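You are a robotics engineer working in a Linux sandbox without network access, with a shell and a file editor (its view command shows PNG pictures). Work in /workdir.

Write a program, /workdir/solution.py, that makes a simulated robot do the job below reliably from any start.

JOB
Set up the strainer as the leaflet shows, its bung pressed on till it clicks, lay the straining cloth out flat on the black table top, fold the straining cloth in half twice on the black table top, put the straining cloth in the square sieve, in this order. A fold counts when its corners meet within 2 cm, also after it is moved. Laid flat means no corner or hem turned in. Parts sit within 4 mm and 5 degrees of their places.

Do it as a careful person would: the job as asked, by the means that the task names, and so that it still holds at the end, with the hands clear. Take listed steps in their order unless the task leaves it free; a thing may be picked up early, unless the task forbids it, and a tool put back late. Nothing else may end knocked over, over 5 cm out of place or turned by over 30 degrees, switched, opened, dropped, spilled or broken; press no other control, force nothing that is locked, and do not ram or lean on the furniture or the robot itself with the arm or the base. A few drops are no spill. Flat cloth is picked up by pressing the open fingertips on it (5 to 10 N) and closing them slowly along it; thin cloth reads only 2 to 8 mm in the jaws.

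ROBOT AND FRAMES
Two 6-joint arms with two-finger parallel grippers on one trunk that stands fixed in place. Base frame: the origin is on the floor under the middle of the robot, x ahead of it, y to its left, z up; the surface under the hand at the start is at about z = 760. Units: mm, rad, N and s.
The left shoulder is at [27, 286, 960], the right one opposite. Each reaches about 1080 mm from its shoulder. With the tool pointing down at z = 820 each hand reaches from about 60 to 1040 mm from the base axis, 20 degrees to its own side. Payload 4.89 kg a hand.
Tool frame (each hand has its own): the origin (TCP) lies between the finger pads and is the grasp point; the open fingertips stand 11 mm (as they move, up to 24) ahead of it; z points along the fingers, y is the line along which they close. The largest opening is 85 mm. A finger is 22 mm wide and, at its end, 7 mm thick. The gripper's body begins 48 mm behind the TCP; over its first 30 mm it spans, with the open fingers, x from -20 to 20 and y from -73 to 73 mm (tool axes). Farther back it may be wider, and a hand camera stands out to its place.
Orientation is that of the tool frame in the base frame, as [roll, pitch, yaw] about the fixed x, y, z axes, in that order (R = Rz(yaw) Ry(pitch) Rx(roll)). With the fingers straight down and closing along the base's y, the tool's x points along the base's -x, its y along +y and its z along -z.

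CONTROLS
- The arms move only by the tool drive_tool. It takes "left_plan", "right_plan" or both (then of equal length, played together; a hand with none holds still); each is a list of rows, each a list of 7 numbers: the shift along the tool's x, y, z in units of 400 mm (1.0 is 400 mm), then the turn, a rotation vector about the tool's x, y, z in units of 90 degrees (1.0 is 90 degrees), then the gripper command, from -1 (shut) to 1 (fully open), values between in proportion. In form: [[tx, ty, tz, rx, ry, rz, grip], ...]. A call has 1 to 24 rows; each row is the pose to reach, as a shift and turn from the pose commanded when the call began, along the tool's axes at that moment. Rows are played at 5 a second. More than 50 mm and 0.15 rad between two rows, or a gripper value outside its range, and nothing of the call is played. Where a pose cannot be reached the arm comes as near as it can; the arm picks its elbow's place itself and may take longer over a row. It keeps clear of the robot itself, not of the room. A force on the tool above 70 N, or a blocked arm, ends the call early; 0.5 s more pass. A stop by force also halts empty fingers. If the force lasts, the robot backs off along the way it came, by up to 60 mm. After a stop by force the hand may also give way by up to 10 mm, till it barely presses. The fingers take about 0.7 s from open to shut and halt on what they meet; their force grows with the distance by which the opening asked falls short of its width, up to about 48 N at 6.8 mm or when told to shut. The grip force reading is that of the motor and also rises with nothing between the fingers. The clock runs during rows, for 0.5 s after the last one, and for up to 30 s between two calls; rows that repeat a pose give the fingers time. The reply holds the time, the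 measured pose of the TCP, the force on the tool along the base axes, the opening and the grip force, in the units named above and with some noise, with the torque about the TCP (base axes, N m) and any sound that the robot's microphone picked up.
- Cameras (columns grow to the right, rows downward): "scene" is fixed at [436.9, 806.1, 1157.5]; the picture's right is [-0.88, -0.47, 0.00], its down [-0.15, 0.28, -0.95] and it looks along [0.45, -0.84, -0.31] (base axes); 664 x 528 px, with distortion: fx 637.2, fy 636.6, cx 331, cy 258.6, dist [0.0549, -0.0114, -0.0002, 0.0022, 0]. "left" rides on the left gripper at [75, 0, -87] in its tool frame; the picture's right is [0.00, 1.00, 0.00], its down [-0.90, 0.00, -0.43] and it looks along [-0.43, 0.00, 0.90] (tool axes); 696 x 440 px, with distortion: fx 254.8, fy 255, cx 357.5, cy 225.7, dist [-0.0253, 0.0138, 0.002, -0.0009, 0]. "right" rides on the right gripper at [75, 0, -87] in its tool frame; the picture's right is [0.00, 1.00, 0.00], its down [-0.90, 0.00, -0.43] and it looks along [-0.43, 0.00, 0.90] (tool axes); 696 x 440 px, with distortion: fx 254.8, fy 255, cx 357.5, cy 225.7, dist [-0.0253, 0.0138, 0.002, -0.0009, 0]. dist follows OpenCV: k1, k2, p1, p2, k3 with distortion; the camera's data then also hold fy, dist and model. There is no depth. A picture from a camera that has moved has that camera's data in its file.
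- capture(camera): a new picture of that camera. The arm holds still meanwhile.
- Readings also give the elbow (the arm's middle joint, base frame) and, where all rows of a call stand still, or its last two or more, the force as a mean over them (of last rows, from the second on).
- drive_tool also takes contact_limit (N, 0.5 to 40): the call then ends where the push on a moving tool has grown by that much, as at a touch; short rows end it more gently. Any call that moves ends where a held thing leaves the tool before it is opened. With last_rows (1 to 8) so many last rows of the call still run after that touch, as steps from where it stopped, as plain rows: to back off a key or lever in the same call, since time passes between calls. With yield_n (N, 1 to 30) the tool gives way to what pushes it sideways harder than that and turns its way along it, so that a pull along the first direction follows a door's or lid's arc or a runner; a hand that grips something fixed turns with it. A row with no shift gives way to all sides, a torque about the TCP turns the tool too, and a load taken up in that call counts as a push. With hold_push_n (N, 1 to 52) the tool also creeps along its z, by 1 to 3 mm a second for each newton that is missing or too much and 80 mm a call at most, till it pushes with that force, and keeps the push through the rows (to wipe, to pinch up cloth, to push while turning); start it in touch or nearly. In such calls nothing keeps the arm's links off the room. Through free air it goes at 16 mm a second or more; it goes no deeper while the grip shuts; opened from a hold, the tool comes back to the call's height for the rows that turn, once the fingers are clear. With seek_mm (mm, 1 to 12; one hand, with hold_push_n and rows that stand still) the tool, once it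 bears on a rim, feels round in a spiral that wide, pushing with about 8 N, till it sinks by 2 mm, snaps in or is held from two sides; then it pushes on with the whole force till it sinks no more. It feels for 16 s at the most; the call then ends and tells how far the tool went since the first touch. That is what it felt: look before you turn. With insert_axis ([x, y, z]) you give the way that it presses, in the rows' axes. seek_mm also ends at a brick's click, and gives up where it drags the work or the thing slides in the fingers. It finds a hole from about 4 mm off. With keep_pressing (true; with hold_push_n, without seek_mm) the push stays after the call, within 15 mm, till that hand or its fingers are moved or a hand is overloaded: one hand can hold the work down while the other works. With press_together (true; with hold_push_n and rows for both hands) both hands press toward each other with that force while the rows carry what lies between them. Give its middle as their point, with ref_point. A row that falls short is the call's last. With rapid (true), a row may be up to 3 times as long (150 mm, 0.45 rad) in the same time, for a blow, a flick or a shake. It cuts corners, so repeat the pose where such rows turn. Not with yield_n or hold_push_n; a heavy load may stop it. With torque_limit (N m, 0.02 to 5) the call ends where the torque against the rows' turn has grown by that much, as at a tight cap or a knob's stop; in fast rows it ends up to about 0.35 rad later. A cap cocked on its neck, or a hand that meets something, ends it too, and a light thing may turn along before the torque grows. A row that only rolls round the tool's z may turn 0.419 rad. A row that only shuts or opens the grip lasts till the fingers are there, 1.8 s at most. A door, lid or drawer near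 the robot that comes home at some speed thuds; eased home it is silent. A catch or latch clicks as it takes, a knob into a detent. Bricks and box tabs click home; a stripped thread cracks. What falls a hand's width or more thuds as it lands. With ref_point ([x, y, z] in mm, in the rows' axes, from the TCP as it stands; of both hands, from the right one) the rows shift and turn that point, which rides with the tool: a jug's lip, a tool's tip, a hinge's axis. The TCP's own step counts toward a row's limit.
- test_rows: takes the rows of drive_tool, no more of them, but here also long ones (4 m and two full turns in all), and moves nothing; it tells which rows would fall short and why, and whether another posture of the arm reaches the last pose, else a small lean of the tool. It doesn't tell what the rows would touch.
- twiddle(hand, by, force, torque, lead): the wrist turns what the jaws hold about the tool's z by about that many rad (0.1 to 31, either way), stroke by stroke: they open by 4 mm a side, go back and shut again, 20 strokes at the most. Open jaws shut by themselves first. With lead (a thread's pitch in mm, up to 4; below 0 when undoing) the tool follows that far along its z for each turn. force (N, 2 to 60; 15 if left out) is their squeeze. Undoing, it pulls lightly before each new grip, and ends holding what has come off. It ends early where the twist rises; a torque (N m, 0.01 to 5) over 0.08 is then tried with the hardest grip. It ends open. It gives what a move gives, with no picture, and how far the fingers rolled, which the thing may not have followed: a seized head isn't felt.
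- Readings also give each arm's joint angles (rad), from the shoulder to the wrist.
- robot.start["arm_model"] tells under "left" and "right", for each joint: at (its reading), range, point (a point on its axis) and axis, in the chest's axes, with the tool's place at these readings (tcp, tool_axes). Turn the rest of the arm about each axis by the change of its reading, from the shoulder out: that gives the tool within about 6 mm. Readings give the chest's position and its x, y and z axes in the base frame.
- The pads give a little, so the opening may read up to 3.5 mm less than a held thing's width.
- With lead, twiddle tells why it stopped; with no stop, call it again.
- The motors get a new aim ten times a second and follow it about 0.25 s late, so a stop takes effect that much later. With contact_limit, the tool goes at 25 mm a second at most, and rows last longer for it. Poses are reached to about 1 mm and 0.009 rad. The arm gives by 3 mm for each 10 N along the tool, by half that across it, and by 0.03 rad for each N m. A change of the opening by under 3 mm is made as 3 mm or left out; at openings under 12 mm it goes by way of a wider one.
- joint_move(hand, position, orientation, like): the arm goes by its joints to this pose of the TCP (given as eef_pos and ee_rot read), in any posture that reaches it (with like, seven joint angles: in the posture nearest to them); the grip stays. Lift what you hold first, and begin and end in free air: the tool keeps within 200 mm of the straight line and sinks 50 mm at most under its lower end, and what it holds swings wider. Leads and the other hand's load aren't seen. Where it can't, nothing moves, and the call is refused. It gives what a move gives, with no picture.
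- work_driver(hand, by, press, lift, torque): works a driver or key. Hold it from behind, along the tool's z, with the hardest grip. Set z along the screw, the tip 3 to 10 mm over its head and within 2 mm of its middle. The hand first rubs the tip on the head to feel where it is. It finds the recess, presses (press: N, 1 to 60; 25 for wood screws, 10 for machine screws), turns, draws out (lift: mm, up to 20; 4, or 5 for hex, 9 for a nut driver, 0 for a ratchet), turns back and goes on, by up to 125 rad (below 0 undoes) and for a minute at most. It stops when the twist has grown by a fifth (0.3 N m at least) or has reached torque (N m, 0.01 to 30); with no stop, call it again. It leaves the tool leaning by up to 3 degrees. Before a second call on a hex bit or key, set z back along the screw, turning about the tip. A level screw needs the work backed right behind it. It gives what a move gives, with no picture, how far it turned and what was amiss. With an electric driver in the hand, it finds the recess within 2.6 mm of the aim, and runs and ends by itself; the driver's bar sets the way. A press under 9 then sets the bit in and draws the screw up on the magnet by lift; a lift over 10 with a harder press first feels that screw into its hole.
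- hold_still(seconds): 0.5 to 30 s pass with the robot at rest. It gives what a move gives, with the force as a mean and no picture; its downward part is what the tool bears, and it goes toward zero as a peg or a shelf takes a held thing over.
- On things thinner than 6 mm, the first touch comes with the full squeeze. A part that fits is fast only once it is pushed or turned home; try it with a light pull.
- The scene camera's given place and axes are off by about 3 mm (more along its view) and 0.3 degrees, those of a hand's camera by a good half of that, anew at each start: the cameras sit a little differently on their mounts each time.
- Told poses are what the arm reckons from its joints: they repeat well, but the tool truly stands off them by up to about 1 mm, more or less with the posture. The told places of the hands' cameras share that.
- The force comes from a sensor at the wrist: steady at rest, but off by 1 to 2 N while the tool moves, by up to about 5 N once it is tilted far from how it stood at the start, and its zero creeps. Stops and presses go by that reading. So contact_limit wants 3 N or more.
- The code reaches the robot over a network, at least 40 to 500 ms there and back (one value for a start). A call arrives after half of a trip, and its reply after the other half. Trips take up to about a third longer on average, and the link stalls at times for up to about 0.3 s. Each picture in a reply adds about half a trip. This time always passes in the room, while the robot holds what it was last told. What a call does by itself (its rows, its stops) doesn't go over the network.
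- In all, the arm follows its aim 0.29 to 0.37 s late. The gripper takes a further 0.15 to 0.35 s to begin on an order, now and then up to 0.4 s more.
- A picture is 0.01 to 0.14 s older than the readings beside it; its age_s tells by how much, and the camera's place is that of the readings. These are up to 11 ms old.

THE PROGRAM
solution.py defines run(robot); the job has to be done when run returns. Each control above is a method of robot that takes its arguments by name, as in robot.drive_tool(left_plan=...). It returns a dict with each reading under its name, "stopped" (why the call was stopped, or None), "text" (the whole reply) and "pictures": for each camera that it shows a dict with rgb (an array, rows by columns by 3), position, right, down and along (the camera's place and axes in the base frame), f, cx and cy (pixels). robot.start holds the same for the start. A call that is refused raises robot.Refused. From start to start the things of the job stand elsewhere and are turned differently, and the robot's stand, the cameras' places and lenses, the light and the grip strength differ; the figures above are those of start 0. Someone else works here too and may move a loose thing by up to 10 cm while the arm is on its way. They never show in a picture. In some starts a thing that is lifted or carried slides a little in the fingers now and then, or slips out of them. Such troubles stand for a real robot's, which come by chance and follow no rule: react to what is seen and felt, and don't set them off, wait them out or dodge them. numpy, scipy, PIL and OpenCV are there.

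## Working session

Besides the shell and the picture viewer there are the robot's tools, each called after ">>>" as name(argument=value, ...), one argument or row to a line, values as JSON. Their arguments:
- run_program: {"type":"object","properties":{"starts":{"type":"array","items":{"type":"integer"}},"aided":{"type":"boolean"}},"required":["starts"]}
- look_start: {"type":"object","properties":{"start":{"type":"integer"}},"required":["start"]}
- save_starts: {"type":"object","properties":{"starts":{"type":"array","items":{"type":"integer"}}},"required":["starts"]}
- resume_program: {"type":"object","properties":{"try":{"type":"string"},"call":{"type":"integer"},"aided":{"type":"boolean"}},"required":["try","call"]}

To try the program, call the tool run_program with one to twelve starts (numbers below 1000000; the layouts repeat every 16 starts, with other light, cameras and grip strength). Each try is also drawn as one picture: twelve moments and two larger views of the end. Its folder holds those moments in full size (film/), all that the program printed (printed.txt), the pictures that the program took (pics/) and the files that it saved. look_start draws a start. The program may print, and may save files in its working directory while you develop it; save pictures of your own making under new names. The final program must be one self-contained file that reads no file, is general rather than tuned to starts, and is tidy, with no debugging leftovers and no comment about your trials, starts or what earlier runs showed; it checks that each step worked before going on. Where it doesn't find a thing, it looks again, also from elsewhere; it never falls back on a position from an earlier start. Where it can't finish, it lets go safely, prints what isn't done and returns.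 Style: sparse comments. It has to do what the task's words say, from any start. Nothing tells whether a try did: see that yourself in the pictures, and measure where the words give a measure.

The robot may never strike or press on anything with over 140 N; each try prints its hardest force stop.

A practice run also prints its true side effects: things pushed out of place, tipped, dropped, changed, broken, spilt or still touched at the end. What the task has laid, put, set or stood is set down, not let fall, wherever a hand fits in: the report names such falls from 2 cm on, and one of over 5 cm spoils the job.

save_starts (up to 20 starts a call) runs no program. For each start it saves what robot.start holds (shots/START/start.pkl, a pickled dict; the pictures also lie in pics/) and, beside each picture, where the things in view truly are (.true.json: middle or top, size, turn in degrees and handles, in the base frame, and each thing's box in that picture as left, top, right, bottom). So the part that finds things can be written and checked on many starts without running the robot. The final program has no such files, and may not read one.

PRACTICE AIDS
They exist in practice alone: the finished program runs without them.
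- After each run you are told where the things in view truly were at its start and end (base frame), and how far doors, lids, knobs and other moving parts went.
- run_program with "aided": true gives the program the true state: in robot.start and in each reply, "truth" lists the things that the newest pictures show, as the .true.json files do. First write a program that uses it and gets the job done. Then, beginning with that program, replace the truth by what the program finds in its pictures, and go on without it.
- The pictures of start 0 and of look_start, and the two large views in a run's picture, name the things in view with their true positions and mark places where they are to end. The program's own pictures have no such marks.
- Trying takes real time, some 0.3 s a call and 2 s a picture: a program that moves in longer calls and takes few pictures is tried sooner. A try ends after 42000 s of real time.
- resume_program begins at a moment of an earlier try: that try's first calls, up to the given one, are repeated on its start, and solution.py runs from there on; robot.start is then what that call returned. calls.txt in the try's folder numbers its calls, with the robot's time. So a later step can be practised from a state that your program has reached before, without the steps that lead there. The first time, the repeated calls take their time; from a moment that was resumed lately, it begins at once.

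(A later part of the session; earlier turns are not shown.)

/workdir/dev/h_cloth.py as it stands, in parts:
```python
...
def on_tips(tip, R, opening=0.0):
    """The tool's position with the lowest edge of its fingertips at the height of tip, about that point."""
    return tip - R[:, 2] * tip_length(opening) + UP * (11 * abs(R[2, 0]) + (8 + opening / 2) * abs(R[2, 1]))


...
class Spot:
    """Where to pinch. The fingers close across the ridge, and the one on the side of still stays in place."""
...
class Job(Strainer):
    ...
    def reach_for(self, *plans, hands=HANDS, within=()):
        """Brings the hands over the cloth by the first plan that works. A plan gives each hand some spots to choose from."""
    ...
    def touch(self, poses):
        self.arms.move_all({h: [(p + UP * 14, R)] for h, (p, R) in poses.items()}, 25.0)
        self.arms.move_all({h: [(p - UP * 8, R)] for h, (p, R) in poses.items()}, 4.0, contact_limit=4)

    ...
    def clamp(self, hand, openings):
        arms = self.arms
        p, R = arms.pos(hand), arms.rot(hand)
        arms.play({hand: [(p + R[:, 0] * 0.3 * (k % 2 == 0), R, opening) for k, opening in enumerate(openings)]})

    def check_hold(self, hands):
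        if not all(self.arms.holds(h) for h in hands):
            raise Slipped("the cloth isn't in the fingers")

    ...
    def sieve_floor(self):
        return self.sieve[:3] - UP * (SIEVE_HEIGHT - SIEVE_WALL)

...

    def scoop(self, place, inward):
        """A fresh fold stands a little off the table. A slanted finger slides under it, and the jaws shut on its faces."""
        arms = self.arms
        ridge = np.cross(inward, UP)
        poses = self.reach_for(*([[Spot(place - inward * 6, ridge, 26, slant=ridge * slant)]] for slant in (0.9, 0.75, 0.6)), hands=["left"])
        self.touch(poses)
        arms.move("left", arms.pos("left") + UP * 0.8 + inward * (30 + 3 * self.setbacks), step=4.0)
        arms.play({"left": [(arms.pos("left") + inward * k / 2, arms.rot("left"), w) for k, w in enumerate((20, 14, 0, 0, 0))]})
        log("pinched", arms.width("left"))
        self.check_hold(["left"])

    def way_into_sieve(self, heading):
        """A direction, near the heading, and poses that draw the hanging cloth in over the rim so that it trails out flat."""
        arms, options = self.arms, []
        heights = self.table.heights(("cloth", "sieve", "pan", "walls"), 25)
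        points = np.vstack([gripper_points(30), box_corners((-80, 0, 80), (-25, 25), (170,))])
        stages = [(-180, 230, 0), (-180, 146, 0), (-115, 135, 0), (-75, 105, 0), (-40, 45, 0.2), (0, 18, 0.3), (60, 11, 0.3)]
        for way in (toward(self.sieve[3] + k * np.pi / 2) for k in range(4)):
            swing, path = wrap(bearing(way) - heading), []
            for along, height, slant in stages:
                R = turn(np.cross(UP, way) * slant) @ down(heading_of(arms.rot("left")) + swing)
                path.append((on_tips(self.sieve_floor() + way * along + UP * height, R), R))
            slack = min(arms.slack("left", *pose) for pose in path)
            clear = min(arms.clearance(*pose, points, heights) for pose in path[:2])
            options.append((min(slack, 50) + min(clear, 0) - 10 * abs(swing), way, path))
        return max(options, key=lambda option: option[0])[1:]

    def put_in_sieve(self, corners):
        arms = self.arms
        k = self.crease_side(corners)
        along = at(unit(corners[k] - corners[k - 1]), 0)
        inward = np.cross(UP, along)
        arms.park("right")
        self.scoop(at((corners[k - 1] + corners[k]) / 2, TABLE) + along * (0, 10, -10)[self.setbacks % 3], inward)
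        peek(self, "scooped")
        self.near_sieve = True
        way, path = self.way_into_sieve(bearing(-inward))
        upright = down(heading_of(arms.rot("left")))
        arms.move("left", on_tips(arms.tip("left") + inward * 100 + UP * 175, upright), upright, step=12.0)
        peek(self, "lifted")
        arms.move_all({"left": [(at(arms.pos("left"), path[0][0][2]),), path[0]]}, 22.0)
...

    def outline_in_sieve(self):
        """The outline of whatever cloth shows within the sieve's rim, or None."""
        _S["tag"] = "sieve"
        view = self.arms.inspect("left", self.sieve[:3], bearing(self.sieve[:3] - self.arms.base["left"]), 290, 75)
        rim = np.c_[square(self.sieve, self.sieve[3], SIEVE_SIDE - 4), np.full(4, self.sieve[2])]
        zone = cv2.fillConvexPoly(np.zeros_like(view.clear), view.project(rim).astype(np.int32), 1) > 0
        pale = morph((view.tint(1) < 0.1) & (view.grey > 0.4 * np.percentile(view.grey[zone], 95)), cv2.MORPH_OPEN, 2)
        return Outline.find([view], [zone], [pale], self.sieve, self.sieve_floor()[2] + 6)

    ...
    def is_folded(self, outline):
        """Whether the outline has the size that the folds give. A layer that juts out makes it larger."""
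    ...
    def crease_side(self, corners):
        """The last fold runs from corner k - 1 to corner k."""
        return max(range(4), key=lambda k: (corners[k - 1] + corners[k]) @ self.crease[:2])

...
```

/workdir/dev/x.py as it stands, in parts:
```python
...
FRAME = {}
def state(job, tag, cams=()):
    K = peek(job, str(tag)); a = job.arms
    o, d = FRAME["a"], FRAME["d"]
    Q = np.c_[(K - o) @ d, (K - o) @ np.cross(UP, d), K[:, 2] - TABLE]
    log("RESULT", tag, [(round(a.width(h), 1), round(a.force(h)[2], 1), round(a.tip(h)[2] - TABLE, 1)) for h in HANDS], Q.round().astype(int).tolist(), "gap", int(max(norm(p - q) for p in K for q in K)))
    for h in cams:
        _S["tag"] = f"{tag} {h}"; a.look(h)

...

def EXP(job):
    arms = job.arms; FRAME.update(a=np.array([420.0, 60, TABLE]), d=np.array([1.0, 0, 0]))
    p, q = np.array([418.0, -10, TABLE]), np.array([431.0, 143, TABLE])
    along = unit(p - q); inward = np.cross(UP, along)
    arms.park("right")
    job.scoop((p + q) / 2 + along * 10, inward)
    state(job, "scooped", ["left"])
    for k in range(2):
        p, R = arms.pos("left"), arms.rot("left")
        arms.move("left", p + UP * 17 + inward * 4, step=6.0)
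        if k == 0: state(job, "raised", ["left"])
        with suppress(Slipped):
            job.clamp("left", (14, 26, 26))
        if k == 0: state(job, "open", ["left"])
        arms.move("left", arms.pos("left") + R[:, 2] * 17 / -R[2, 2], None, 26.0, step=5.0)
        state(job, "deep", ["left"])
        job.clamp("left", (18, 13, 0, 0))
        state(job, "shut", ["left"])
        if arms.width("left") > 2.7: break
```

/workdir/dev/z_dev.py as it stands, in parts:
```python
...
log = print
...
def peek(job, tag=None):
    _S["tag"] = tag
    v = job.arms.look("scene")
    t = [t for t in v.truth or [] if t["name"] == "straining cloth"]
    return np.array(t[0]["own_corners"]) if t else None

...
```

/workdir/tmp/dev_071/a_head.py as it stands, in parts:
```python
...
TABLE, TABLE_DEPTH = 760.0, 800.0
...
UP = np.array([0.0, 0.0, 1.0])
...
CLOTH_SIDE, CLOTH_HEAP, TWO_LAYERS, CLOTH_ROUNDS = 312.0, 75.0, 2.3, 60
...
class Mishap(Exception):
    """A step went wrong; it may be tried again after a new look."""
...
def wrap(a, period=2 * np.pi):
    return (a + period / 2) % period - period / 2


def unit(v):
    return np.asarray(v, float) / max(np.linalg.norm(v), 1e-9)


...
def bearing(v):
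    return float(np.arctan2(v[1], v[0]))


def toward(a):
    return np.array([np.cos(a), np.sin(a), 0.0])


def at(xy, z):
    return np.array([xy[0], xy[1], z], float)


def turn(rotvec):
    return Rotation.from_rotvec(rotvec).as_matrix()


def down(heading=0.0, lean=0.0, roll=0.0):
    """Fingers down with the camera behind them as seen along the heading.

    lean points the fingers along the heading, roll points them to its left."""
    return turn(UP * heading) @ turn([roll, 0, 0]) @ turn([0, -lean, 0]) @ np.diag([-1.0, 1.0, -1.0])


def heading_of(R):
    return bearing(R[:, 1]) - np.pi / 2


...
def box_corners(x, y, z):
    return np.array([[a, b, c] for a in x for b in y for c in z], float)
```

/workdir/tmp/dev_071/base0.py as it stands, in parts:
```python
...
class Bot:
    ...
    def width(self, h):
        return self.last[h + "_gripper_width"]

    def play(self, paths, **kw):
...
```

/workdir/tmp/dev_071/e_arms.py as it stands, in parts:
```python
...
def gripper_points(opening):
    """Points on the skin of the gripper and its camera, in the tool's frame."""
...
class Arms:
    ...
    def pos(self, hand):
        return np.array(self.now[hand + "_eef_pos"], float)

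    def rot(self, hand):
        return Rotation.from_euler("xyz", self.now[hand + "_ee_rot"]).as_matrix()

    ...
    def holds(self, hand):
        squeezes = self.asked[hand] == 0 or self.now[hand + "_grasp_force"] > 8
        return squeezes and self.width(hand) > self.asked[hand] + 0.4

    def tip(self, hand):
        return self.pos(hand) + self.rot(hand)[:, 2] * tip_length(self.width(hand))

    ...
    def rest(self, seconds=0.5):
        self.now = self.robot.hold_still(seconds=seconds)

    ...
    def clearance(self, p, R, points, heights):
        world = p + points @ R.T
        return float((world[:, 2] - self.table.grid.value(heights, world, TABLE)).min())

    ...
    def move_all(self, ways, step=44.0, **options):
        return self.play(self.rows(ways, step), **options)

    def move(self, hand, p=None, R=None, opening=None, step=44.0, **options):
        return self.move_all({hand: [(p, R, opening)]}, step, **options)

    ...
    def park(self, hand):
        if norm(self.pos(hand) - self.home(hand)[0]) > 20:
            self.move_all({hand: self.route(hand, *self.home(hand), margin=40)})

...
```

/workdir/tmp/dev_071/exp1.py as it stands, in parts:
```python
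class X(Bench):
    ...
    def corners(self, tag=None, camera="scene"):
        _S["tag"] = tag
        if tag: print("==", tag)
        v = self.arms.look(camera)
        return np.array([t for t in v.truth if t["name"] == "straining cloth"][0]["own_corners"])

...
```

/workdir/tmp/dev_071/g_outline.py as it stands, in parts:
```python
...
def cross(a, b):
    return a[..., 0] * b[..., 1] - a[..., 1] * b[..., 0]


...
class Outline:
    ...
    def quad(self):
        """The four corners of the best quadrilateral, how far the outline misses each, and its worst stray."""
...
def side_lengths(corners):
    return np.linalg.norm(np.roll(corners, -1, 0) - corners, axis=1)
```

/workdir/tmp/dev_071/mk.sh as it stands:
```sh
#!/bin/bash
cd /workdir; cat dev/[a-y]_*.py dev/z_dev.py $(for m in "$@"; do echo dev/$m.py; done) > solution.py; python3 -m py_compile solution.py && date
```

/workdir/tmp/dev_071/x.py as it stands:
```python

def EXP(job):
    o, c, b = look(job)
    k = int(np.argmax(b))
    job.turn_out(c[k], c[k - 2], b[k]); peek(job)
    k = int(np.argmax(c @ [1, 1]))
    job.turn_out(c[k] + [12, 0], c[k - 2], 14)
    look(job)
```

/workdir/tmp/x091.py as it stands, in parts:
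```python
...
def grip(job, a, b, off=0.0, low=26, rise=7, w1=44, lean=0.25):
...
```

```bash
cd /workdir; cat dev/a_head.py dev/e_arms.py dev/g_outline.py
```

```text
"""Sets up the strainer, then spreads the straining cloth, folds it twice and puts it in the sieve."""
import itertools
from contextlib import suppress
from dataclasses import dataclass

import cv2
import numpy as np
from scipy import ndimage
from scipy.optimize import least_squares
from scipy.spatial.transform import Rotation

TABLE, TABLE_DEPTH = 760.0, 800.0
HANDS = ("left", "right")
OTHER = {"left": "right", "right": "left"}
UP = np.array([0.0, 0.0, 1.0])
ARM_GAP, BODY_CLEAR = 30.0, 272.0
CAMERA_AT = np.array([75.0, 0.0, -87.0])
CAMERA_AXES = np.array([[0.0, 1.0, 0.0], [-0.9026, 0.0, -0.4305], [-0.4305, 0.0, 0.9026]])

PAN_SIDE, PAN_HEIGHT = 221.0, 60.0
NOTCHES, NOTCH_WIDTH, NOTCH_FLOOR = (-70.0, 0.0, 70.0), 13.4, 38.0
NIPPLE_TOP = 19.0
BAR_LENGTH, BAR_WIDTH, BAR_HEIGHT, HEAD_LENGTH, HEAD_WIDTH = 241.0, 11.0, 10.5, 8.0, 20.0
SIEVE_SIDE, SIEVE_HEIGHT, SIEVE_WALL, SIEVE_BITE = 208.0, 36.0, 4.0, 20.0
CLOTH_SIDE, CLOTH_HEAP, TWO_LAYERS, CLOTH_ROUNDS = 312.0, 75.0, 2.3, 60
BUNG_SIZE, BUNG_SEAT = 24.0, 18.5
BOARD_HEIGHT, RAIL_HEIGHT = 8.0, 16.0
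BAR_ON_RAILS = TABLE + RAIL_HEIGHT + BAR_HEIGHT / 2


class GiveUp(Exception):
    """The job can't go on."""


class Mishap(Exception):
    """A step went wrong; it may be tried again after a new look."""


class PanMoved(Mishap):
    pass


class Slipped(Mishap):
    pass


# ---------------------------------------------------------------- geometry

def wrap(a, period=2 * np.pi):
    return (a + period / 2) % period - period / 2


def unit(v):
    return np.asarray(v, float) / max(np.linalg.norm(v), 1e-9)


def norm(v):
    return float(np.linalg.norm(v))


def bearing(v):
    return float(np.arctan2(v[1], v[0]))


def toward(a):
    return np.array([np.cos(a), np.sin(a), 0.0])


def at(xy, z):
    return np.array([xy[0], xy[1], z], float)


def turn(rotvec):
    return Rotation.from_rotvec(rotvec).as_matrix()


def down(heading=0.0, lean=0.0, roll=0.0):
    """Fingers down with the camera behind them as seen along the heading.

    lean points the fingers along the heading, roll points them to its left."""
    return turn(UP * heading) @ turn([roll, 0, 0]) @ turn([0, -lean, 0]) @ np.diag([-1.0, 1.0, -1.0])


def heading_of(R):
    return bearing(R[:, 1]) - np.pi / 2


def tip_length(opening):
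    return float(np.interp(opening, [0, 20, 40, 60, 85], [24.2, 24.2, 22.7, 19.0, 11.0]))


def square(centre, yaw, side, other=None):
    half = np.array([[1, 1], [-1, 1], [-1, -1], [1, -1]]) * [side / 2, (other or side) / 2]
    return np.asarray(centre, float)[:2] + half @ turn(UP * yaw)[:2, :2].T


def box_corners(x, y, z):
    return np.array([[a, b, c] for a in x for b in y for c in z], float)


# ---------------------------------------------------------------- the arms

def gripper_points(opening):
    """Points on the skin of the gripper and its camera, in the tool's frame."""
    w, tip = opening / 2, tip_length(opening)
    layers = [(tip, 11, w, w + 7), (tip - 22, 12, w, w + 14), (tip - 44, 16, w, w + 26), (tip - 62, 20, 0, max(w + 31, 52))]
    points = [[x, s * y, z] for z, half, inner, outer in layers for s in (-1, 1)
              for x in (-half, 0, half) for y in np.linspace(inner, outer, 3)]
    ring = np.array([toward(a) for a in np.arange(12) * np.pi / 6])
    camera = box_corners((50, 75, 98), (-24, 0, 24), (-72, -115))
    return np.vstack([points, ring * 44 - UP * 75, ring * 46 - UP * 140, ring * 62 - UP * 200, camera])


class Arms:
    def __init__(self, robot, table):
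        self.robot, self.table = robot, table
        self.now = robot.start
        self.asked = {h: 85.0 if self.width(h) > 83 else self.width(h) for h in HANDS}
        self.mount = {h: np.zeros(6) for h in HANDS}
        self.load = {h: np.zeros((0, 3)) for h in HANDS}
        self.sounds = ""
        chest = np.array(robot.start["chest position"], float)
        self.base = {h: chest + robot.start["arm_model"][h]["point"][0] for h in HANDS}

    def pos(self, hand):
        return np.array(self.now[hand + "_eef_pos"], float)

    def rot(self, hand):
        return Rotation.from_euler("xyz", self.now[hand + "_ee_rot"]).as_matrix()

    def width(self, hand):
        return self.now[hand + "_gripper_width"]

    def holds(self, hand):
        squeezes = self.asked[hand] == 0 or self.now[hand + "_grasp_force"] > 8
        return squeezes and self.width(hand) > self.asked[hand] + 0.4

    def tip(self, hand):
        return self.pos(hand) + self.rot(hand)[:, 2] * tip_length(self.width(hand))

    def force(self, hand):
        return np.array(self.now[hand + "_ft_force"], float)

    def torque(self, hand):
        return np.array(self.now[hand + "_wrist_torque"], float)

    def look(self, camera):
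        pic = self.robot.capture(camera=camera)["pictures"][camera]
        return View(pic, self.width(camera), self.mount[camera]) if camera in HANDS else View(pic)

    def rest(self, seconds=0.5):
        self.now = self.robot.hold_still(seconds=seconds)

    def azimuth(self, hand, p, R):
        """The direction of the arm's plane."""
        wrist = p - 242 * R[:, 2] - self.base[hand]
        aside = np.arcsin(min(133 / max(norm(wrist[:2]), 1), 1))
        return bearing(wrist) + (aside if hand == "left" else -aside)

    def slack(self, hand, p, R):
        """How many mm, roughly, the pose lies within the arm's reach; below 0 if outside."""
        wrist = p - 242 * R[:, 2] - self.base[hand]
        azimuth = self.azimuth(hand, p, R)
        out, across = toward(azimuth), toward(azimuth + np.pi / 2)
        elbow_side = wrist - 100 * unit(np.cross(R[:, 2], across))
        span = np.hypot(elbow_side @ out, elbow_side[2])
        twist = abs(wrap(heading_of(R) - azimuth))
        return min(803 - span, span - 200, norm(wrist[:2]) - BODY_CLEAR, 400 * (2.9 - twist))

    def balls(self, hand, p, R):
        """The hand, wrist and forearm as balls: x, y, z and radius."""
        azimuth = self.azimuth(hand, p, R)
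        out, across = toward(azimuth), toward(azimuth + np.pi / 2)
        wrist = p - 242 * R[:, 2]
        link = wrist - 104 * unit(np.cross(R[:, 2], across))
        cuff = link + across * (135 if hand == "left" else -135)
        reach = cuff - self.base[hand]
        rise = np.arctan2(reach[2], reach @ out) + np.arccos(min((norm(reach) ** 2 + 26961) / (850 * norm(reach)), 1))
        elbow = self.base[hand] + 425 * (out * np.cos(rise) + UP * np.sin(rise))
        camera = p + R @ CAMERA_AT
        parts = [(p + R @ [0, 22, 0], p + R @ [0, -22, 0], 14), (p + R @ [0, 48, -55], p + R @ [0, -48, -55], 26),
                 (camera, camera, 24), (p - 95 * R[:, 2], wrist - 20 * R[:, 2], 43),
                 (wrist, link, 45), (link, cuff, 45), (cuff, elbow, 46)]
        return np.vstack([np.linspace(np.r_[a, r], np.r_[b, r], int(norm(b - a) / 25) + 2) for a, b, r in parts])

    def gap(self, poses):
        """The least distance between the arms; a hand without a pose stays where it is."""
        a, b = (self.balls(h, *poses.get(h, (self.pos(h), self.rot(h)))[:2]) for h in HANDS)
        return float((np.linalg.norm(a[:, None, :3] - b[:, :3], axis=2) - a[:, None, 3] - b[:, 3]).min())

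    def least_gap(self, paths):
        return min(self.gap(dict(zip(paths, poses))) for poses in zip(*paths.values()))

    def clearance(self, p, R, points, heights):
        world = p + points @ R.T
        return float((world[:, 2] - self.table.grid.value(heights, world, TABLE)).min())

    def plans(self, paths):
        plans = {}
        for hand, path in paths.items():
            p0, R0, rotvec, rows = self.pos(hand), self.rot(hand), np.zeros(3), []
            for p, R, opening in path:
                short = Rotation.from_matrix(R0.T @ R).as_rotvec()
                rotvec = min((short, short - 2 * np.pi * unit(short)), key=lambda v, last=rotvec: norm(v - last))
                rows.append(np.r_[R0.T @ (p - p0) / 400, rotvec / (np.pi / 2), np.clip(opening / 42.5 - 1, -1, 1)].tolist())
            plans[hand + "_plan"] = rows
        return plans

    def reaches(self, ways):
        """Whether the hands can go through these waypoints together."""
        paths = self.rows(ways, 40.0, 0.16)
        if self.least_gap(paths) < min(ARM_GAP - 6, self.gap({}) - 1):
            return False
        count = max(len(path) for path in paths.values())
        picks = np.unique(np.linspace(0, count - 1, 24).round().astype(int))
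        try:
            reply = self.robot.test_rows(**self.plans({h: [path[k] for k in picks] for h, path in paths.items()}))
        except self.robot.Refused:
            return False
        return "fall short" not in reply["text"]

    def play(self, paths, **options):
        """Runs lists of (position, rotation, opening). True if a touch ended them."""
        count = max(len(path) for path in paths.values())
        for first in range(0, count, 24):
            part = {hand: [path[min(k, len(path) - 1)] for k in range(first, min(first + 24, count))]
                    for hand, path in paths.items()}
            plans = self.plans(part)
            self.asked.update({hand: rows[-1][2] for hand, rows in part.items()})
            try:
                self.now = self.robot.drive_tool(**plans, **options)
            except self.robot.Refused as refusal:
                self.rest()
                raise Mishap(f"a move was refused: {refusal}")
            self.sounds += " ".join(line for line in self.now["text"].splitlines() if line.startswith("heard"))
            why = self.now["stopped"]
            if why and ("as much as was asked" in why or "seek_mm" in options):
                return True
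            if why:
                raise (Slipped if "left the tool" in why else Mishap)(why)
            for hand, path in paths.items():
                goal = path[min(first + 24, len(path)) - 1][0]
                if any(key.startswith(hand + " hand out of reach") for key in self.now) and norm(self.pos(hand) - goal) > 10:
                    raise Mishap(f"the {hand} hand can't get there")
        return False

    def rows(self, ways, step, angle=0.13):
        """Even rows through each hand's waypoints (position, rotation, opening); None keeps a value."""
        paths = {hand: [] for hand in ways}
        last = {hand: (self.pos(hand), self.rot(hand), self.asked[hand]) for hand in ways}
        for stage in zip(*ways.values()):
            legs, count = {}, 1
            for hand, way in zip(ways, stage):
                p0, R0, _ = last[hand]
                way = (*way, None, None)[:3]
                p, R, opening = (old if new is None else new for old, new in zip(last[hand], way))
                p = np.asarray(p, float)
                a0, a1 = self.azimuth(hand, p0, R0), self.azimuth(hand, p, R)
                swing = wrap(heading_of(R) - a1) - wrap(heading_of(R0) - a0) + wrap(a1 - a0)
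                tilt = Rotation.from_matrix(R0.T @ turn(-UP * swing) @ R).as_rotvec()
                legs[hand], last[hand] = (p0, R0, p, swing, tilt, opening), (p, R, opening)
                count = max(count, norm(p - p0) / step, np.hypot(swing, norm(tilt)) / angle)
            count = int(np.ceil(count))
            for hand, (p0, R0, p, swing, tilt, opening) in legs.items():
                paths[hand] += [(p0 + (p - p0) * f, turn(UP * swing * f) @ R0 @ turn(tilt * f), opening)
                                for f in np.arange(1, count + 1) / count]
        return paths

    def move_all(self, ways, step=44.0, **options):
        return self.play(self.rows(ways, step), **options)

    def move(self, hand, p=None, R=None, opening=None, step=44.0, **options):
        return self.move_all({hand: [(p, R, opening)]}, step, **options)

    def settle(self, hand, p, R):
        for _ in range(3):
            if norm(self.pos(hand) - p) < 0.45 and Rotation.from_matrix(R.T @ self.rot(hand)).magnitude() < 0.0025:
                return
            self.move(hand, p, R)

    def jaws(self, hand, opening):
        self.play({hand: [(self.pos(hand), self.rot(hand), opening)] * 3})

    def route(self, hand, p, R, opening=None, margin=18.0):
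        """Waypoints up, across at the least height that clears everything, and down."""
        p0, R0 = self.pos(hand), self.rot(hand)
        opening = self.asked[hand] if opening is None else opening
        points = np.vstack([gripper_points(max(opening, self.width(hand))), self.load[hand]])
        heights = self.table.heights(margin=12)
        level = self.rows({hand: [(at(p, p0[2]), R)]}, 20.0)[hand]
        z = p0[2] + margin - min(self.clearance(q, Q, points, heights) for q, Q, _ in level + [(p0, R0, 0)])
        if z <= min(p0[2], p[2]):
            return [(p0, R0), (p, R, opening), (p,)]
        return [(at(p0, max(z, p0[2])), R0), (at(p, max(z, p[2])), R, opening), (p,)]

    def travel(self, hand, p, R, opening=None, step=44.0):
        self.give_way(OTHER[hand], p)
        self.move_all({hand: self.route(hand, p, R, opening)}, step)
        if norm(self.pos(hand) - p) > 4:
            self.move(hand, p, R, step=step)
        if norm(self.pos(hand) - p) > 8:
            raise Mishap(f"the {hand} hand doesn't get to its place")

    def home(self, hand):
        return at(self.base[hand] + [380, 40 if hand == "left" else -40, 0], TABLE + 270), down()

    def park(self, hand):
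        if norm(self.pos(hand) - self.home(hand)[0]) > 20:
            self.move_all({hand: self.route(hand, *self.home(hand), margin=40)})

    def give_way(self, hand, p):
        """Parks an idle hand that is near where the other one is going."""
        side = 1 if hand == "left" else -1
        inner = min(side * self.pos(hand)[1], side * self.base[hand][1])
        if not self.holds(hand) and inner - max(side * p[1], side * self.pos(OTHER[hand])[1]) < 330:
            self.park(hand)

    def eye_pose(self, hand, target, heading, height, ahead, lean=0.0):
        """A pose with the camera so far over and behind the target, or as near to that as is safe."""
        heights, points = self.table.heights(margin=12), gripper_points(85)
        inward = unit(at(self.base[hand] - target, 0))
        for back in np.arange(0, 260, 15.0):
            R = down(heading, lean)
            p = target + UP * height - toward(heading) * ahead + inward * back - R @ CAMERA_AT
            if self.slack(hand, p, R) > 0 and self.clearance(p, R, points, heights) > 25:
                return p, R
        return None

    def inspect(self, hand, target, heading, height, ahead, opening=85.0):
        for change in (0, 0.5, -0.5, 1.0, -1.0, np.pi):
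            pose = self.eye_pose(hand, np.asarray(target, float)[:3], heading + change, height, ahead)
            if pose is not None:
                self.travel(hand, *pose, opening)
                return self.look(hand)
        raise Mishap(f"the {hand} hand can't look there")



# ---------------------------------------------------------------- the cloth in pictures

def fit_line(points):
    """A point on the line through points, and its direction from the first to the last."""
    middle = points.mean(0)
    d = np.linalg.svd(points - middle, full_matrices=False)[2][0]
    return middle, d * np.sign(d @ (points[-1] - points[0]))


def cross(a, b):
    return a[..., 0] * b[..., 1] - a[..., 1] * b[..., 0]


def crossing(a, b):
    return a[0] + a[1] * cross(b[0] - a[0], b[1]) / (cross(a[1], b[1]) or 1e-9)


class Corner:
    """A point of the outline where it turns sharply, and how much it looks like one of the cloth's own corners."""

    def __init__(self, outline, index):
        self.index = index
        runs = [outline.stretch(index, index + s * 160) for s in (1, -1)]
        lines = [fit_line(run[3:20]) for run in runs]
        self.tip, self.blunt = outline.points[index], norm(crossing(*lines) - outline.points[index])
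        if self.blunt < 12:
            self.tip = (self.tip + crossing(*lines)) / 2
        self.angle = np.degrees(np.arccos(np.clip(lines[0][1] @ lines[1][1], -1, 1)))
        self.hems = [at(d, 0) for _, d in lines]
        self.inward = unit(sum(self.hems))
        self.straight = []
        for run, (middle, d) in zip(runs, lines):
            off = np.abs(cross(run - middle, d)) - 0.08 * np.linalg.norm(run - self.tip, axis=1)
            self.straight.append(outline.SPACING * (3 + np.argmax(np.r_[off[3:] > 1.5, True])))
        inside = self.tip + np.array([a * lines[0][1] + b * lines[1][1]
                                      for a in range(6, 50, 3) for b in range(6, 56 - a, 3)])
        inside = np.c_[inside, np.full(len(inside), TABLE + 2)]
        levels = [np.log(v.sample(v.grey, inside) + 10) for v in outline.views if v.sees(inside).all()]
        self.rough = np.mean([level.std() for level in levels]) if levels else 0.1
        self.quality = np.exp(-0.5 * ((self.angle - 90) / 16) ** 2 - max(self.blunt - 3, 0) / 8 - self.rough / 0.15)
        self.quality *= np.clip(min(self.straight) / 70, 0.4, 1)


class Outline:
    """The cloth's outline on a level, as evenly spaced points, anticlockwise."""

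    SPACING = 2.0

    def __init__(self, views, grid, blob, unknown):
        self.views = views
        contour = max(cv2.findContours(blob.astype(np.uint8), cv2.RETR_EXTERNAL, cv2.CHAIN_APPROX_NONE)[0], key=len)
        points = ndimage.gaussian_filter1d(grid.place(contour[:, 0, ::-1]), 1.0, axis=0, mode="wrap")
        self.area = cross(points, np.roll(points, -1, 0)).sum() / 2
        points, self.area = points[::int(np.sign(self.area))], abs(self.area)
        way = np.r_[0, np.cumsum(np.linalg.norm(np.diff(points, axis=0), axis=1))]
        self.points = np.stack([np.interp(np.arange(0, way[-1], self.SPACING), way, c) for c in points.T], 1)
        self.cut = grid.value(morph(unknown, cv2.MORPH_DILATE, 3), self.points, True)
        self.middle = (self.points.min(0) + self.points.max(0)) / 2

    @classmethod
    def find(cls, views, zones, masks, near, z=TABLE + 2):
        grid = Grid(near[:2] - 450, near[:2] + 450, 1.25)
        plane = grid.plane(z)
        seen = np.array([v.sample((zone & (v.clear > 0)).astype(np.uint8) * 255, plane) > 250 for v, zone in zip(views, zones)])
        hit = np.array([v.sample(mask.astype(np.uint8) * 255, plane) > 127 for v, mask in zip(views, masks)])
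        found = blobs(morph((hit | ~seen).all(0) & seen.any(0), cv2.MORPH_OPEN, 1), 4000 / grid.step ** 2)
        return cls(views, grid, found[0], ~seen.any(0)) if found else None

    def stretch(self, first, last):
        return self.points[np.arange(first, last, 1 if last > first else -1) % len(self.points)]

    def corners(self):
        ahead, behind = (np.roll(self.points, s * 12, 0) - self.points for s in (-1, 1))
        inner = np.arctan2(cross(ahead, behind), (ahead * behind).sum(1)) % (2 * np.pi)
        sharpest = (inner == ndimage.minimum_filter1d(inner, 21, mode="wrap")) & (inner < np.radians(145))
        return [Corner(self, i) for i in np.flatnonzero(sharpest & ~ndimage.maximum_filter1d(self.cut, 15, mode="wrap"))]

    def hem(self, corner, sense):
        """The outline from a corner on, for as long as it runs without a kink."""
        run = self.stretch(corner.index, corner.index + sense * 165)
        heading = np.unwrap(np.arctan2(*(run[8:] - run[:-8]).T[::-1]))
        kink = np.abs(heading[8:] - heading[:-8]) > 0.5
        kink |= np.abs(heading[8:] - heading[4]) > 0.8
        kink[:6] = False
        return run[:10 + np.argmax(np.r_[kink, True])]

    def to_bulge(self, corner, rng):
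        """The outline from a corner to a place that stands well out to one side of it."""
        offsets = self.points - corner.tip
        score = np.abs(cross(offsets, unit(offsets.mean(0)))) + 25 * np.sign(cross(offsets, offsets.mean(0))) * rng.normal()
        score -= np.maximum(np.abs(np.linalg.norm(offsets, axis=1) - rng.uniform(170, 250)) - 30, 0)
        count = int(wrap(np.argmax(score) - corner.index, len(self.points)))
        return self.stretch(corner.index, corner.index + np.sign(count) * max(abs(count) + 13, 40))

    def steps(self, a, b):
        return int(wrap(b.index - a.index, len(self.points)))

    def between(self, a, b):
        """The outline's length between two corners, the shorter way round, and how far it strays from straight."""
        run = self.stretch(a.index, a.index + self.steps(a, b))
        return len(run) * self.SPACING, np.abs(cross(run - a.tip, unit(b.tip - a.tip))).max()

    def quad(self):
        """The four corners of the best quadrilateral, how far the outline misses each, and its worst stray."""
        box = cv2.boxPoints(cv2.minAreaRect(self.points.astype(np.float32)))
        box = box[np.argsort([bearing(c - box.mean(0)) for c in box])]
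        ends = [int(np.argmax(self.points @ (unit(c - box[k - 1]) + unit(c - box[(k + 1) % 4])))) for k, c in enumerate(box)]
        sides = [self.stretch(a, a + max((b - a) % len(self.points), 12)) for a, b in zip(ends, np.roll(ends, -1))]
        lines = [[fit_line(part) for part in (side[4:][:len(side) // 3 + 2], side[:-4][-len(side) // 3 - 2:])] for side in sides]
        corners = np.array([crossing(lines[k - 1][1], lines[k][0]) for k in range(4)])
        blunt = np.array([np.linalg.norm(self.points - c, axis=1).min() for c in corners])
        stray = max(np.abs(cross(side - corners[k], unit(corners[(k + 1) % 4] - corners[k]))).max() for k, side in enumerate(sides))
        return corners, blunt, stray


def side_lengths(corners):
    return np.linalg.norm(np.roll(corners, -1, 0) - corners, axis=1)
```

```bash
cd /workdir; python3 - <<'E'
s=open('dev/h_cloth.py').read()
old=s[s.index('    def scoop(self'):s.index('    def outline_in_sieve')]
new='''    def scoop(self, place, inward):
        """A fresh fold stands a little off the table. A slanted finger slides under it, and the jaws shut on its faces.

        The fold is then raised and the fingers slide further in, for the inner layer would drop out of a shallow grip."""
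        arms = self.arms
        ridge = np.cross(inward, UP)
        poses = self.reach_for(*([[Spot(place - inward * 6, ridge, 26, slant=ridge * slant)]] for slant in (0.9, 0.75, 0.6)), hands=["left"])
        self.touch(poses)
        arms.move("left", arms.pos("left") + UP * 0.8 + inward * (30 + 3 * self.setbacks), step=4.0)
        arms.play({"left": [(arms.pos("left") + inward * k / 2, arms.rot("left"), w) for k, w in enumerate((20, 14, 0, 0, 0))]})
        log("pinched", arms.width("left"))
        for _ in range(2):
            if not arms.holds("left"):
                break
            along = arms.rot("left")[:, 2]
            with suppress(Slipped):
                arms.move("left", arms.pos("left") + UP * 17 + inward * 4, step=6.0)
            with suppress(Slipped):
                self.clamp("left", (14, 26, 26))
            arms.move("left", arms.pos("left") - along * 17 / along[2], None, 26.0, step=5.0)
            self.clamp("left", (18, 13, 0, 0))
            log("deeper", arms.width("left"))
            if arms.width("left") > FOUR_LAYERS:
                return
        self.withdraw()
        raise Mishap("the fingers didn't get hold of all layers")

    def withdraw(self):
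        """Draws the slanted fingers off a fold, which sinks down behind them."""
        arms = self.arms
        along = arms.rot("left")[:, 2]
        with suppress(Slipped):
            self.clamp("left", (14, 18, 18))
        arms.move("left", arms.pos("left") - along * 30 - unit(at(along, 0)) * 12, None, 18.0, step=6.0)
        arms.move("left", arms.pos("left") + UP * 70, step=12.0)

    def way_into_sieve(self, heading):
        """A direction, near the heading, and poses that draw the hanging cloth in over the rim so that it trails out flat."""
        arms, options = self.arms, []
        heights = self.table.heights(("cloth", "sieve", "pan", "walls"), 25)
        points = np.vstack([gripper_points(30), box_corners((-80, 0, 80), (-25, 25), (170,))])
        stages = [(-180, 220, 0), (-180, 135, 0), (-115, 125, 0), (-75, 98, 0), (-45, 45, 0.25), (-10, 18, 0.45), (42, 9, 0.45)]
        for way in (toward(self.sieve[3] + k * np.pi / 2) for k in range(4)):
            swing, path = wrap(bearing(way) - heading), []
            for along, height, slant in stages:
                R = turn(np.cross(UP, way) * slant) @ down(heading_of(arms.rot("left")) + swing)
                path.append((on_tips(self.sieve_floor() + way * along + UP * height, R), R))
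            slack = min(arms.slack("left", *pose) for pose in path)
            clear = min(arms.clearance(*pose, points, heights) for pose in path[:2])
            options.append((min(slack, 50) + min(clear, 0) - 10 * abs(swing), way, path))
        return max(options, key=lambda option: option[0])[1:]

    def put_in_sieve(self, corners):
        k = self.crease_side(corners)
        along = at(unit(corners[k] - corners[k - 1]), 0)
        inward = np.cross(UP, along)
        self.arms.park("right")
        self.scoop(at((corners[k - 1] + corners[k]) / 2, TABLE) + along * (0, 10, -10)[self.setbacks % 3], inward)
        peek(self, "scooped")
        self.carry_in(inward)

    def carry_in(self, inward):
        arms = self.arms
        self.near_sieve = True
        way, path = self.way_into_sieve(bearing(-inward))
        upright = down(heading_of(arms.rot("left")))
        arms.move("left", on_tips(arms.tip("left") + inward * 85 + UP * 165, upright), upright, step=12.0)
        peek(self, "lifted")
        arms.move_all({"left": [(at(arms.pos("left"), path[0][0][2]),), path[0]]}, 22.0)
        arms.rest(1.0)
        self.check_hold(["left"])
        peek(self, "over")
        arms.move_all({"left": path[1:]}, 10.0)
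        self.check_hold(["left"])
        peek(self, "laid")
        self.crease = way
        self.withdraw()

'''
s=s.replace(old,new)
open('dev/h_cloth.py','w').write(s)
s=open('dev/a_head.py').read()
s=s.replace('CLOTH_SIDE, CLOTH_HEAP, TWO_LAYERS, CLOTH_ROUNDS = 312.0, 75.0, 2.3, 60','CLOTH_SIDE, CLOTH_HEAP, CLOTH_ROUNDS = 312.0, 75.0, 60\nTWO_LAYERS, FOUR_LAYERS = 2.3, 2.7')
open('dev/a_head.py','w').write(s)
s=open('dev/x.py').read()
s=s[:s.index('def EXP(job)')]+'''def EXP(job):
    arms = job.arms; FRAME.update(a=np.array([420.0, 60, TABLE]), d=np.array([1.0, 0, 0]))
    p, q = np.array([418.0, -10, TABLE]), np.array([431.0, 143, TABLE])
    along = unit(p - q); inward = np.cross(UP, along)
    arms.asked["left"] = 0; job.folds = 2
    state(job, "held")
    job.carry_in(inward)
    state(job, "released", ["left"])
    o = job.outline_in_sieve()
    log("in sieve", side_lengths(o.quad()[0]).round(), o.area / (CLOTH_SIDE / 2) ** 2, o.cut.mean(), o.quad()[1:], job.is_folded(o), job.sieve)
    state(job, "end")
'''
open('dev/x.py','w').write(s)
E
dev/mk.sh stdata m18 x; ls runs | tail -3; tail -3 runs/094_start85/calls.txt
```

```text
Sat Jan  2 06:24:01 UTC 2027
092_start85
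093_start85
094_start85
394 818.3 s drive_tool
395 818.5 s capture
396 818.8 s capture
```

>>> resume_program(
  try="094_start85",
  call=396,
  aided=true,
)

```text
start 85: the program ran to its end; ended at 857 s after 18 calls; force stops 0; side effects: none; picture: runs/095_start85/film.png
truly, at the start (base frame, mm): straining pan middle [739.0, 355.0, 790.0], turned -43.0 degrees; support bar middle [519.0, -435.0, 781.0], turned -74.0 degrees; support bar middle [563.0, -423.0, 781.0], turned -74.0 degrees; support bar middle [608.0, -410.0, 781.0], turned -74.0 degrees; square sieve middle [842.0, -354.0, 786.0], turned -122.0 degrees; drain bung middle [936.0, 157.0, 772.0], turned -37.0 degrees; straining cloth middle [765.0, -47.0, 778.0], its own corners [[754.0, -77.0, 761.0], [856.0, -104.0, 765.0], [773.0, 38.0, 761.0], [611.0, -46.0, 761.0]], 34% lying open; black table top top [775.0, 50.0, 760.0], turned 0.0 degrees; square sieve top [842.0, -354.0, 772.0], turned -122.0 degrees; aluminium guide bar middle [800.0, 580.0, 769.0], turned -2.0 degrees; sieve board middle [681.0, -390.0, 768.0], turned -74.0 degrees
truly, at the end (base frame, mm): straining pan middle [739.0, 355.0, 790.0], turned -43.0 degrees; support bar middle [692.0, 304.0, 803.0], turned -43.0 degrees; support bar middle [739.0, 356.0, 803.0], turned -43.0 degrees; support bar middle [787.0, 407.0, 803.0], turned -43.0 degrees; square sieve middle [739.0, 354.0, 827.0], turned -43.0 degrees; straining cloth middle [725.0, 334.0, 818.0], its own corners [[622.0, 327.0, 825.0], [629.0, 328.0, 820.0], [625.0, 325.0, 836.0], [624.0, 325.0, 831.0]], 26% lying open; black table top top [775.0, 50.0, 760.0], turned 0.0 degrees; square sieve top [739.0, 354.0, 813.0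], turned -43.0 degrees; aluminium guide bar middle [800.0, 580.0, 769.0], turned -2.0 degrees; sieve board middle [681.0, -390.0, 768.0], turned -74.0 degrees
```

```bash
cd /workdir; cat runs/095_start85/log.txt | cut -c1-260; cat dev/hp; dev/hp 500 3 "lifted,over,laid,released,end"
```

```text
[1 0s p1]    truth [[588, -25, 761], [572, -26, 763], [592, -27, 764], [594, -25, 762]] 794.0 0.22 [16 20  3  6]
[1 0s p1] RESULT held [(4.4, -0.2, 15.5), (85.2, -0.4, 260.3)] [[168, -85, 1], [152, -86, 3], [172, -87, 4], [174, -85, 2]] gap 22
[3 823s p2]    truth [[537, -5, 791], [540, -3, 799], [582, -22, 794], [566, -18, 790]] 957.0 0.08 [ 8 46 16 31]
[7 834s p3]    truth [[596, 268, 878], [594, 268, 888], [568, 250, 881], [571, 257, 878]] 1047.0 0.08 [10 32  8 27]
[10 844s p4]    truth [[622, 327, 825], [629, 328, 820], [625, 325, 836], [624, 325, 831]] 838.0 0.25 [ 8 16  5  6]
[14 850s p5]    truth [[622, 327, 825], [629, 328, 820], [625, 325, 836], [624, 325, 831]] 836.0 0.26 [ 8 16  5  6]
[14 850s p5] RESULT released [(18.0, -0.6, 161.2), (85.2, 0.2, 260.3)] [[202, 267, 65], [209, 268, 60], [205, 265, 76], [204, 265, 71]] gap 16
[15 850s p6]    truth [[622, 327, 825], [629, 328, 820], [625, 325, 836], [624, 325, 831]] 836.0 0.26 [ 8 16  5  6]
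[17 856s p7]    truth [[622, 327, 825], [629, 328, 820], [625, 325, 836], [624, 325, 831]] 836.0 0.26 [ 8 16  5  6]
[17 856s p7] in sieve [157. 156. 150. 153.] 1.0154277145414872 0.0 (array([2.62, 1.62, 6.14, 1.67]), 8.027101446670635) True [740.   353.66 844.21   0.82  -0.    -0.  ]
[18 856s p8]    truth [[622, 327, 825], [629, 328, 820], [625, 325, 836], [624, 325, 831]] 836.0 0.26 [ 8 16  5  6]
[18 856s p8] RESULT end [(85.2, 0.3, 276.4), (85.2, 0.2, 260.3)] [[202, 267, 65], [209, 268, 60], [205, 265, 76], [204, 265, 71]] gap 16
#!/bin/bash
# hp [size] [cols]: log and hand-camera close-ups of the last run
cd /workdir; d=$(ls runs | tail -1); echo $d; grep -v truth runs/$d/log.txt | cut -c1-220; dev/py <<F
r=Run('$d');ims=[];size=${1:-240};px=360
for n in range(1,len(r)+1):
    v=r[n]
    if v.meta['cam']=='scene':
        if '${3:-}' and v.meta.get('tag') in '${3:-}'.split(','):
            t=cloth_truth(v);c=v.project(np.array(t['centre']));sz=240
        else: continue
    else:
        h=v.meta['cam'];c=v.project(np.array(v.meta['now'][h+'_eef_pos'])+v.tool[:,2]*15);sz=size
    im=cv2.resize(cv2.getRectSubPix(bgr(v),(sz,sz),(float(c[0]),float(c[1]))),(px,px),interpolation=cv2.INTER_CUBIC)
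    if v.meta['cam']!='scene':
        lo,hi=np.percentile(im,[25,99.5]);im=np.clip((im-lo*.6)/(hi-lo*.6)*255,0,255).astype(np.uint8)
    cv2.putText(im,f"p{n} {v.meta.get('tag')}",(3,14),0,.5,(0,255,255),1);ims.append(im)
mont(ims,'/workdir/tmp/a.png',${2:-4},1)
F
095_start85
[1 0s p1] RESULT held [(4.4, -0.2, 15.5), (85.2, -0.4, 260.3)] [[168, -85, 1], [152, -86, 3], [172, -87, 4], [174, -85, 2]] gap 22
[14 850s p5] RESULT released [(18.0, -0.6, 161.2), (85.2, 0.2, 260.3)] [[202, 267, 65], [209, 268, 60], [205, 265, 76], [204, 265, 71]] gap 16
[17 856s p7] in sieve [157. 156. 150. 153.] 1.0154277145414872 0.0 (array([2.62, 1.62, 6.14, 1.67]), 8.027101446670635) True [740.   353.66 844.21   0.82  -0.    -0.  ]
[18 856s p8] RESULT end [(85.2, 0.3, 276.4), (85.2, 0.2, 260.3)] [[202, 267, 65], [209, 268, 60], [205, 265, 76], [204, 265, 71]] gap 16
```

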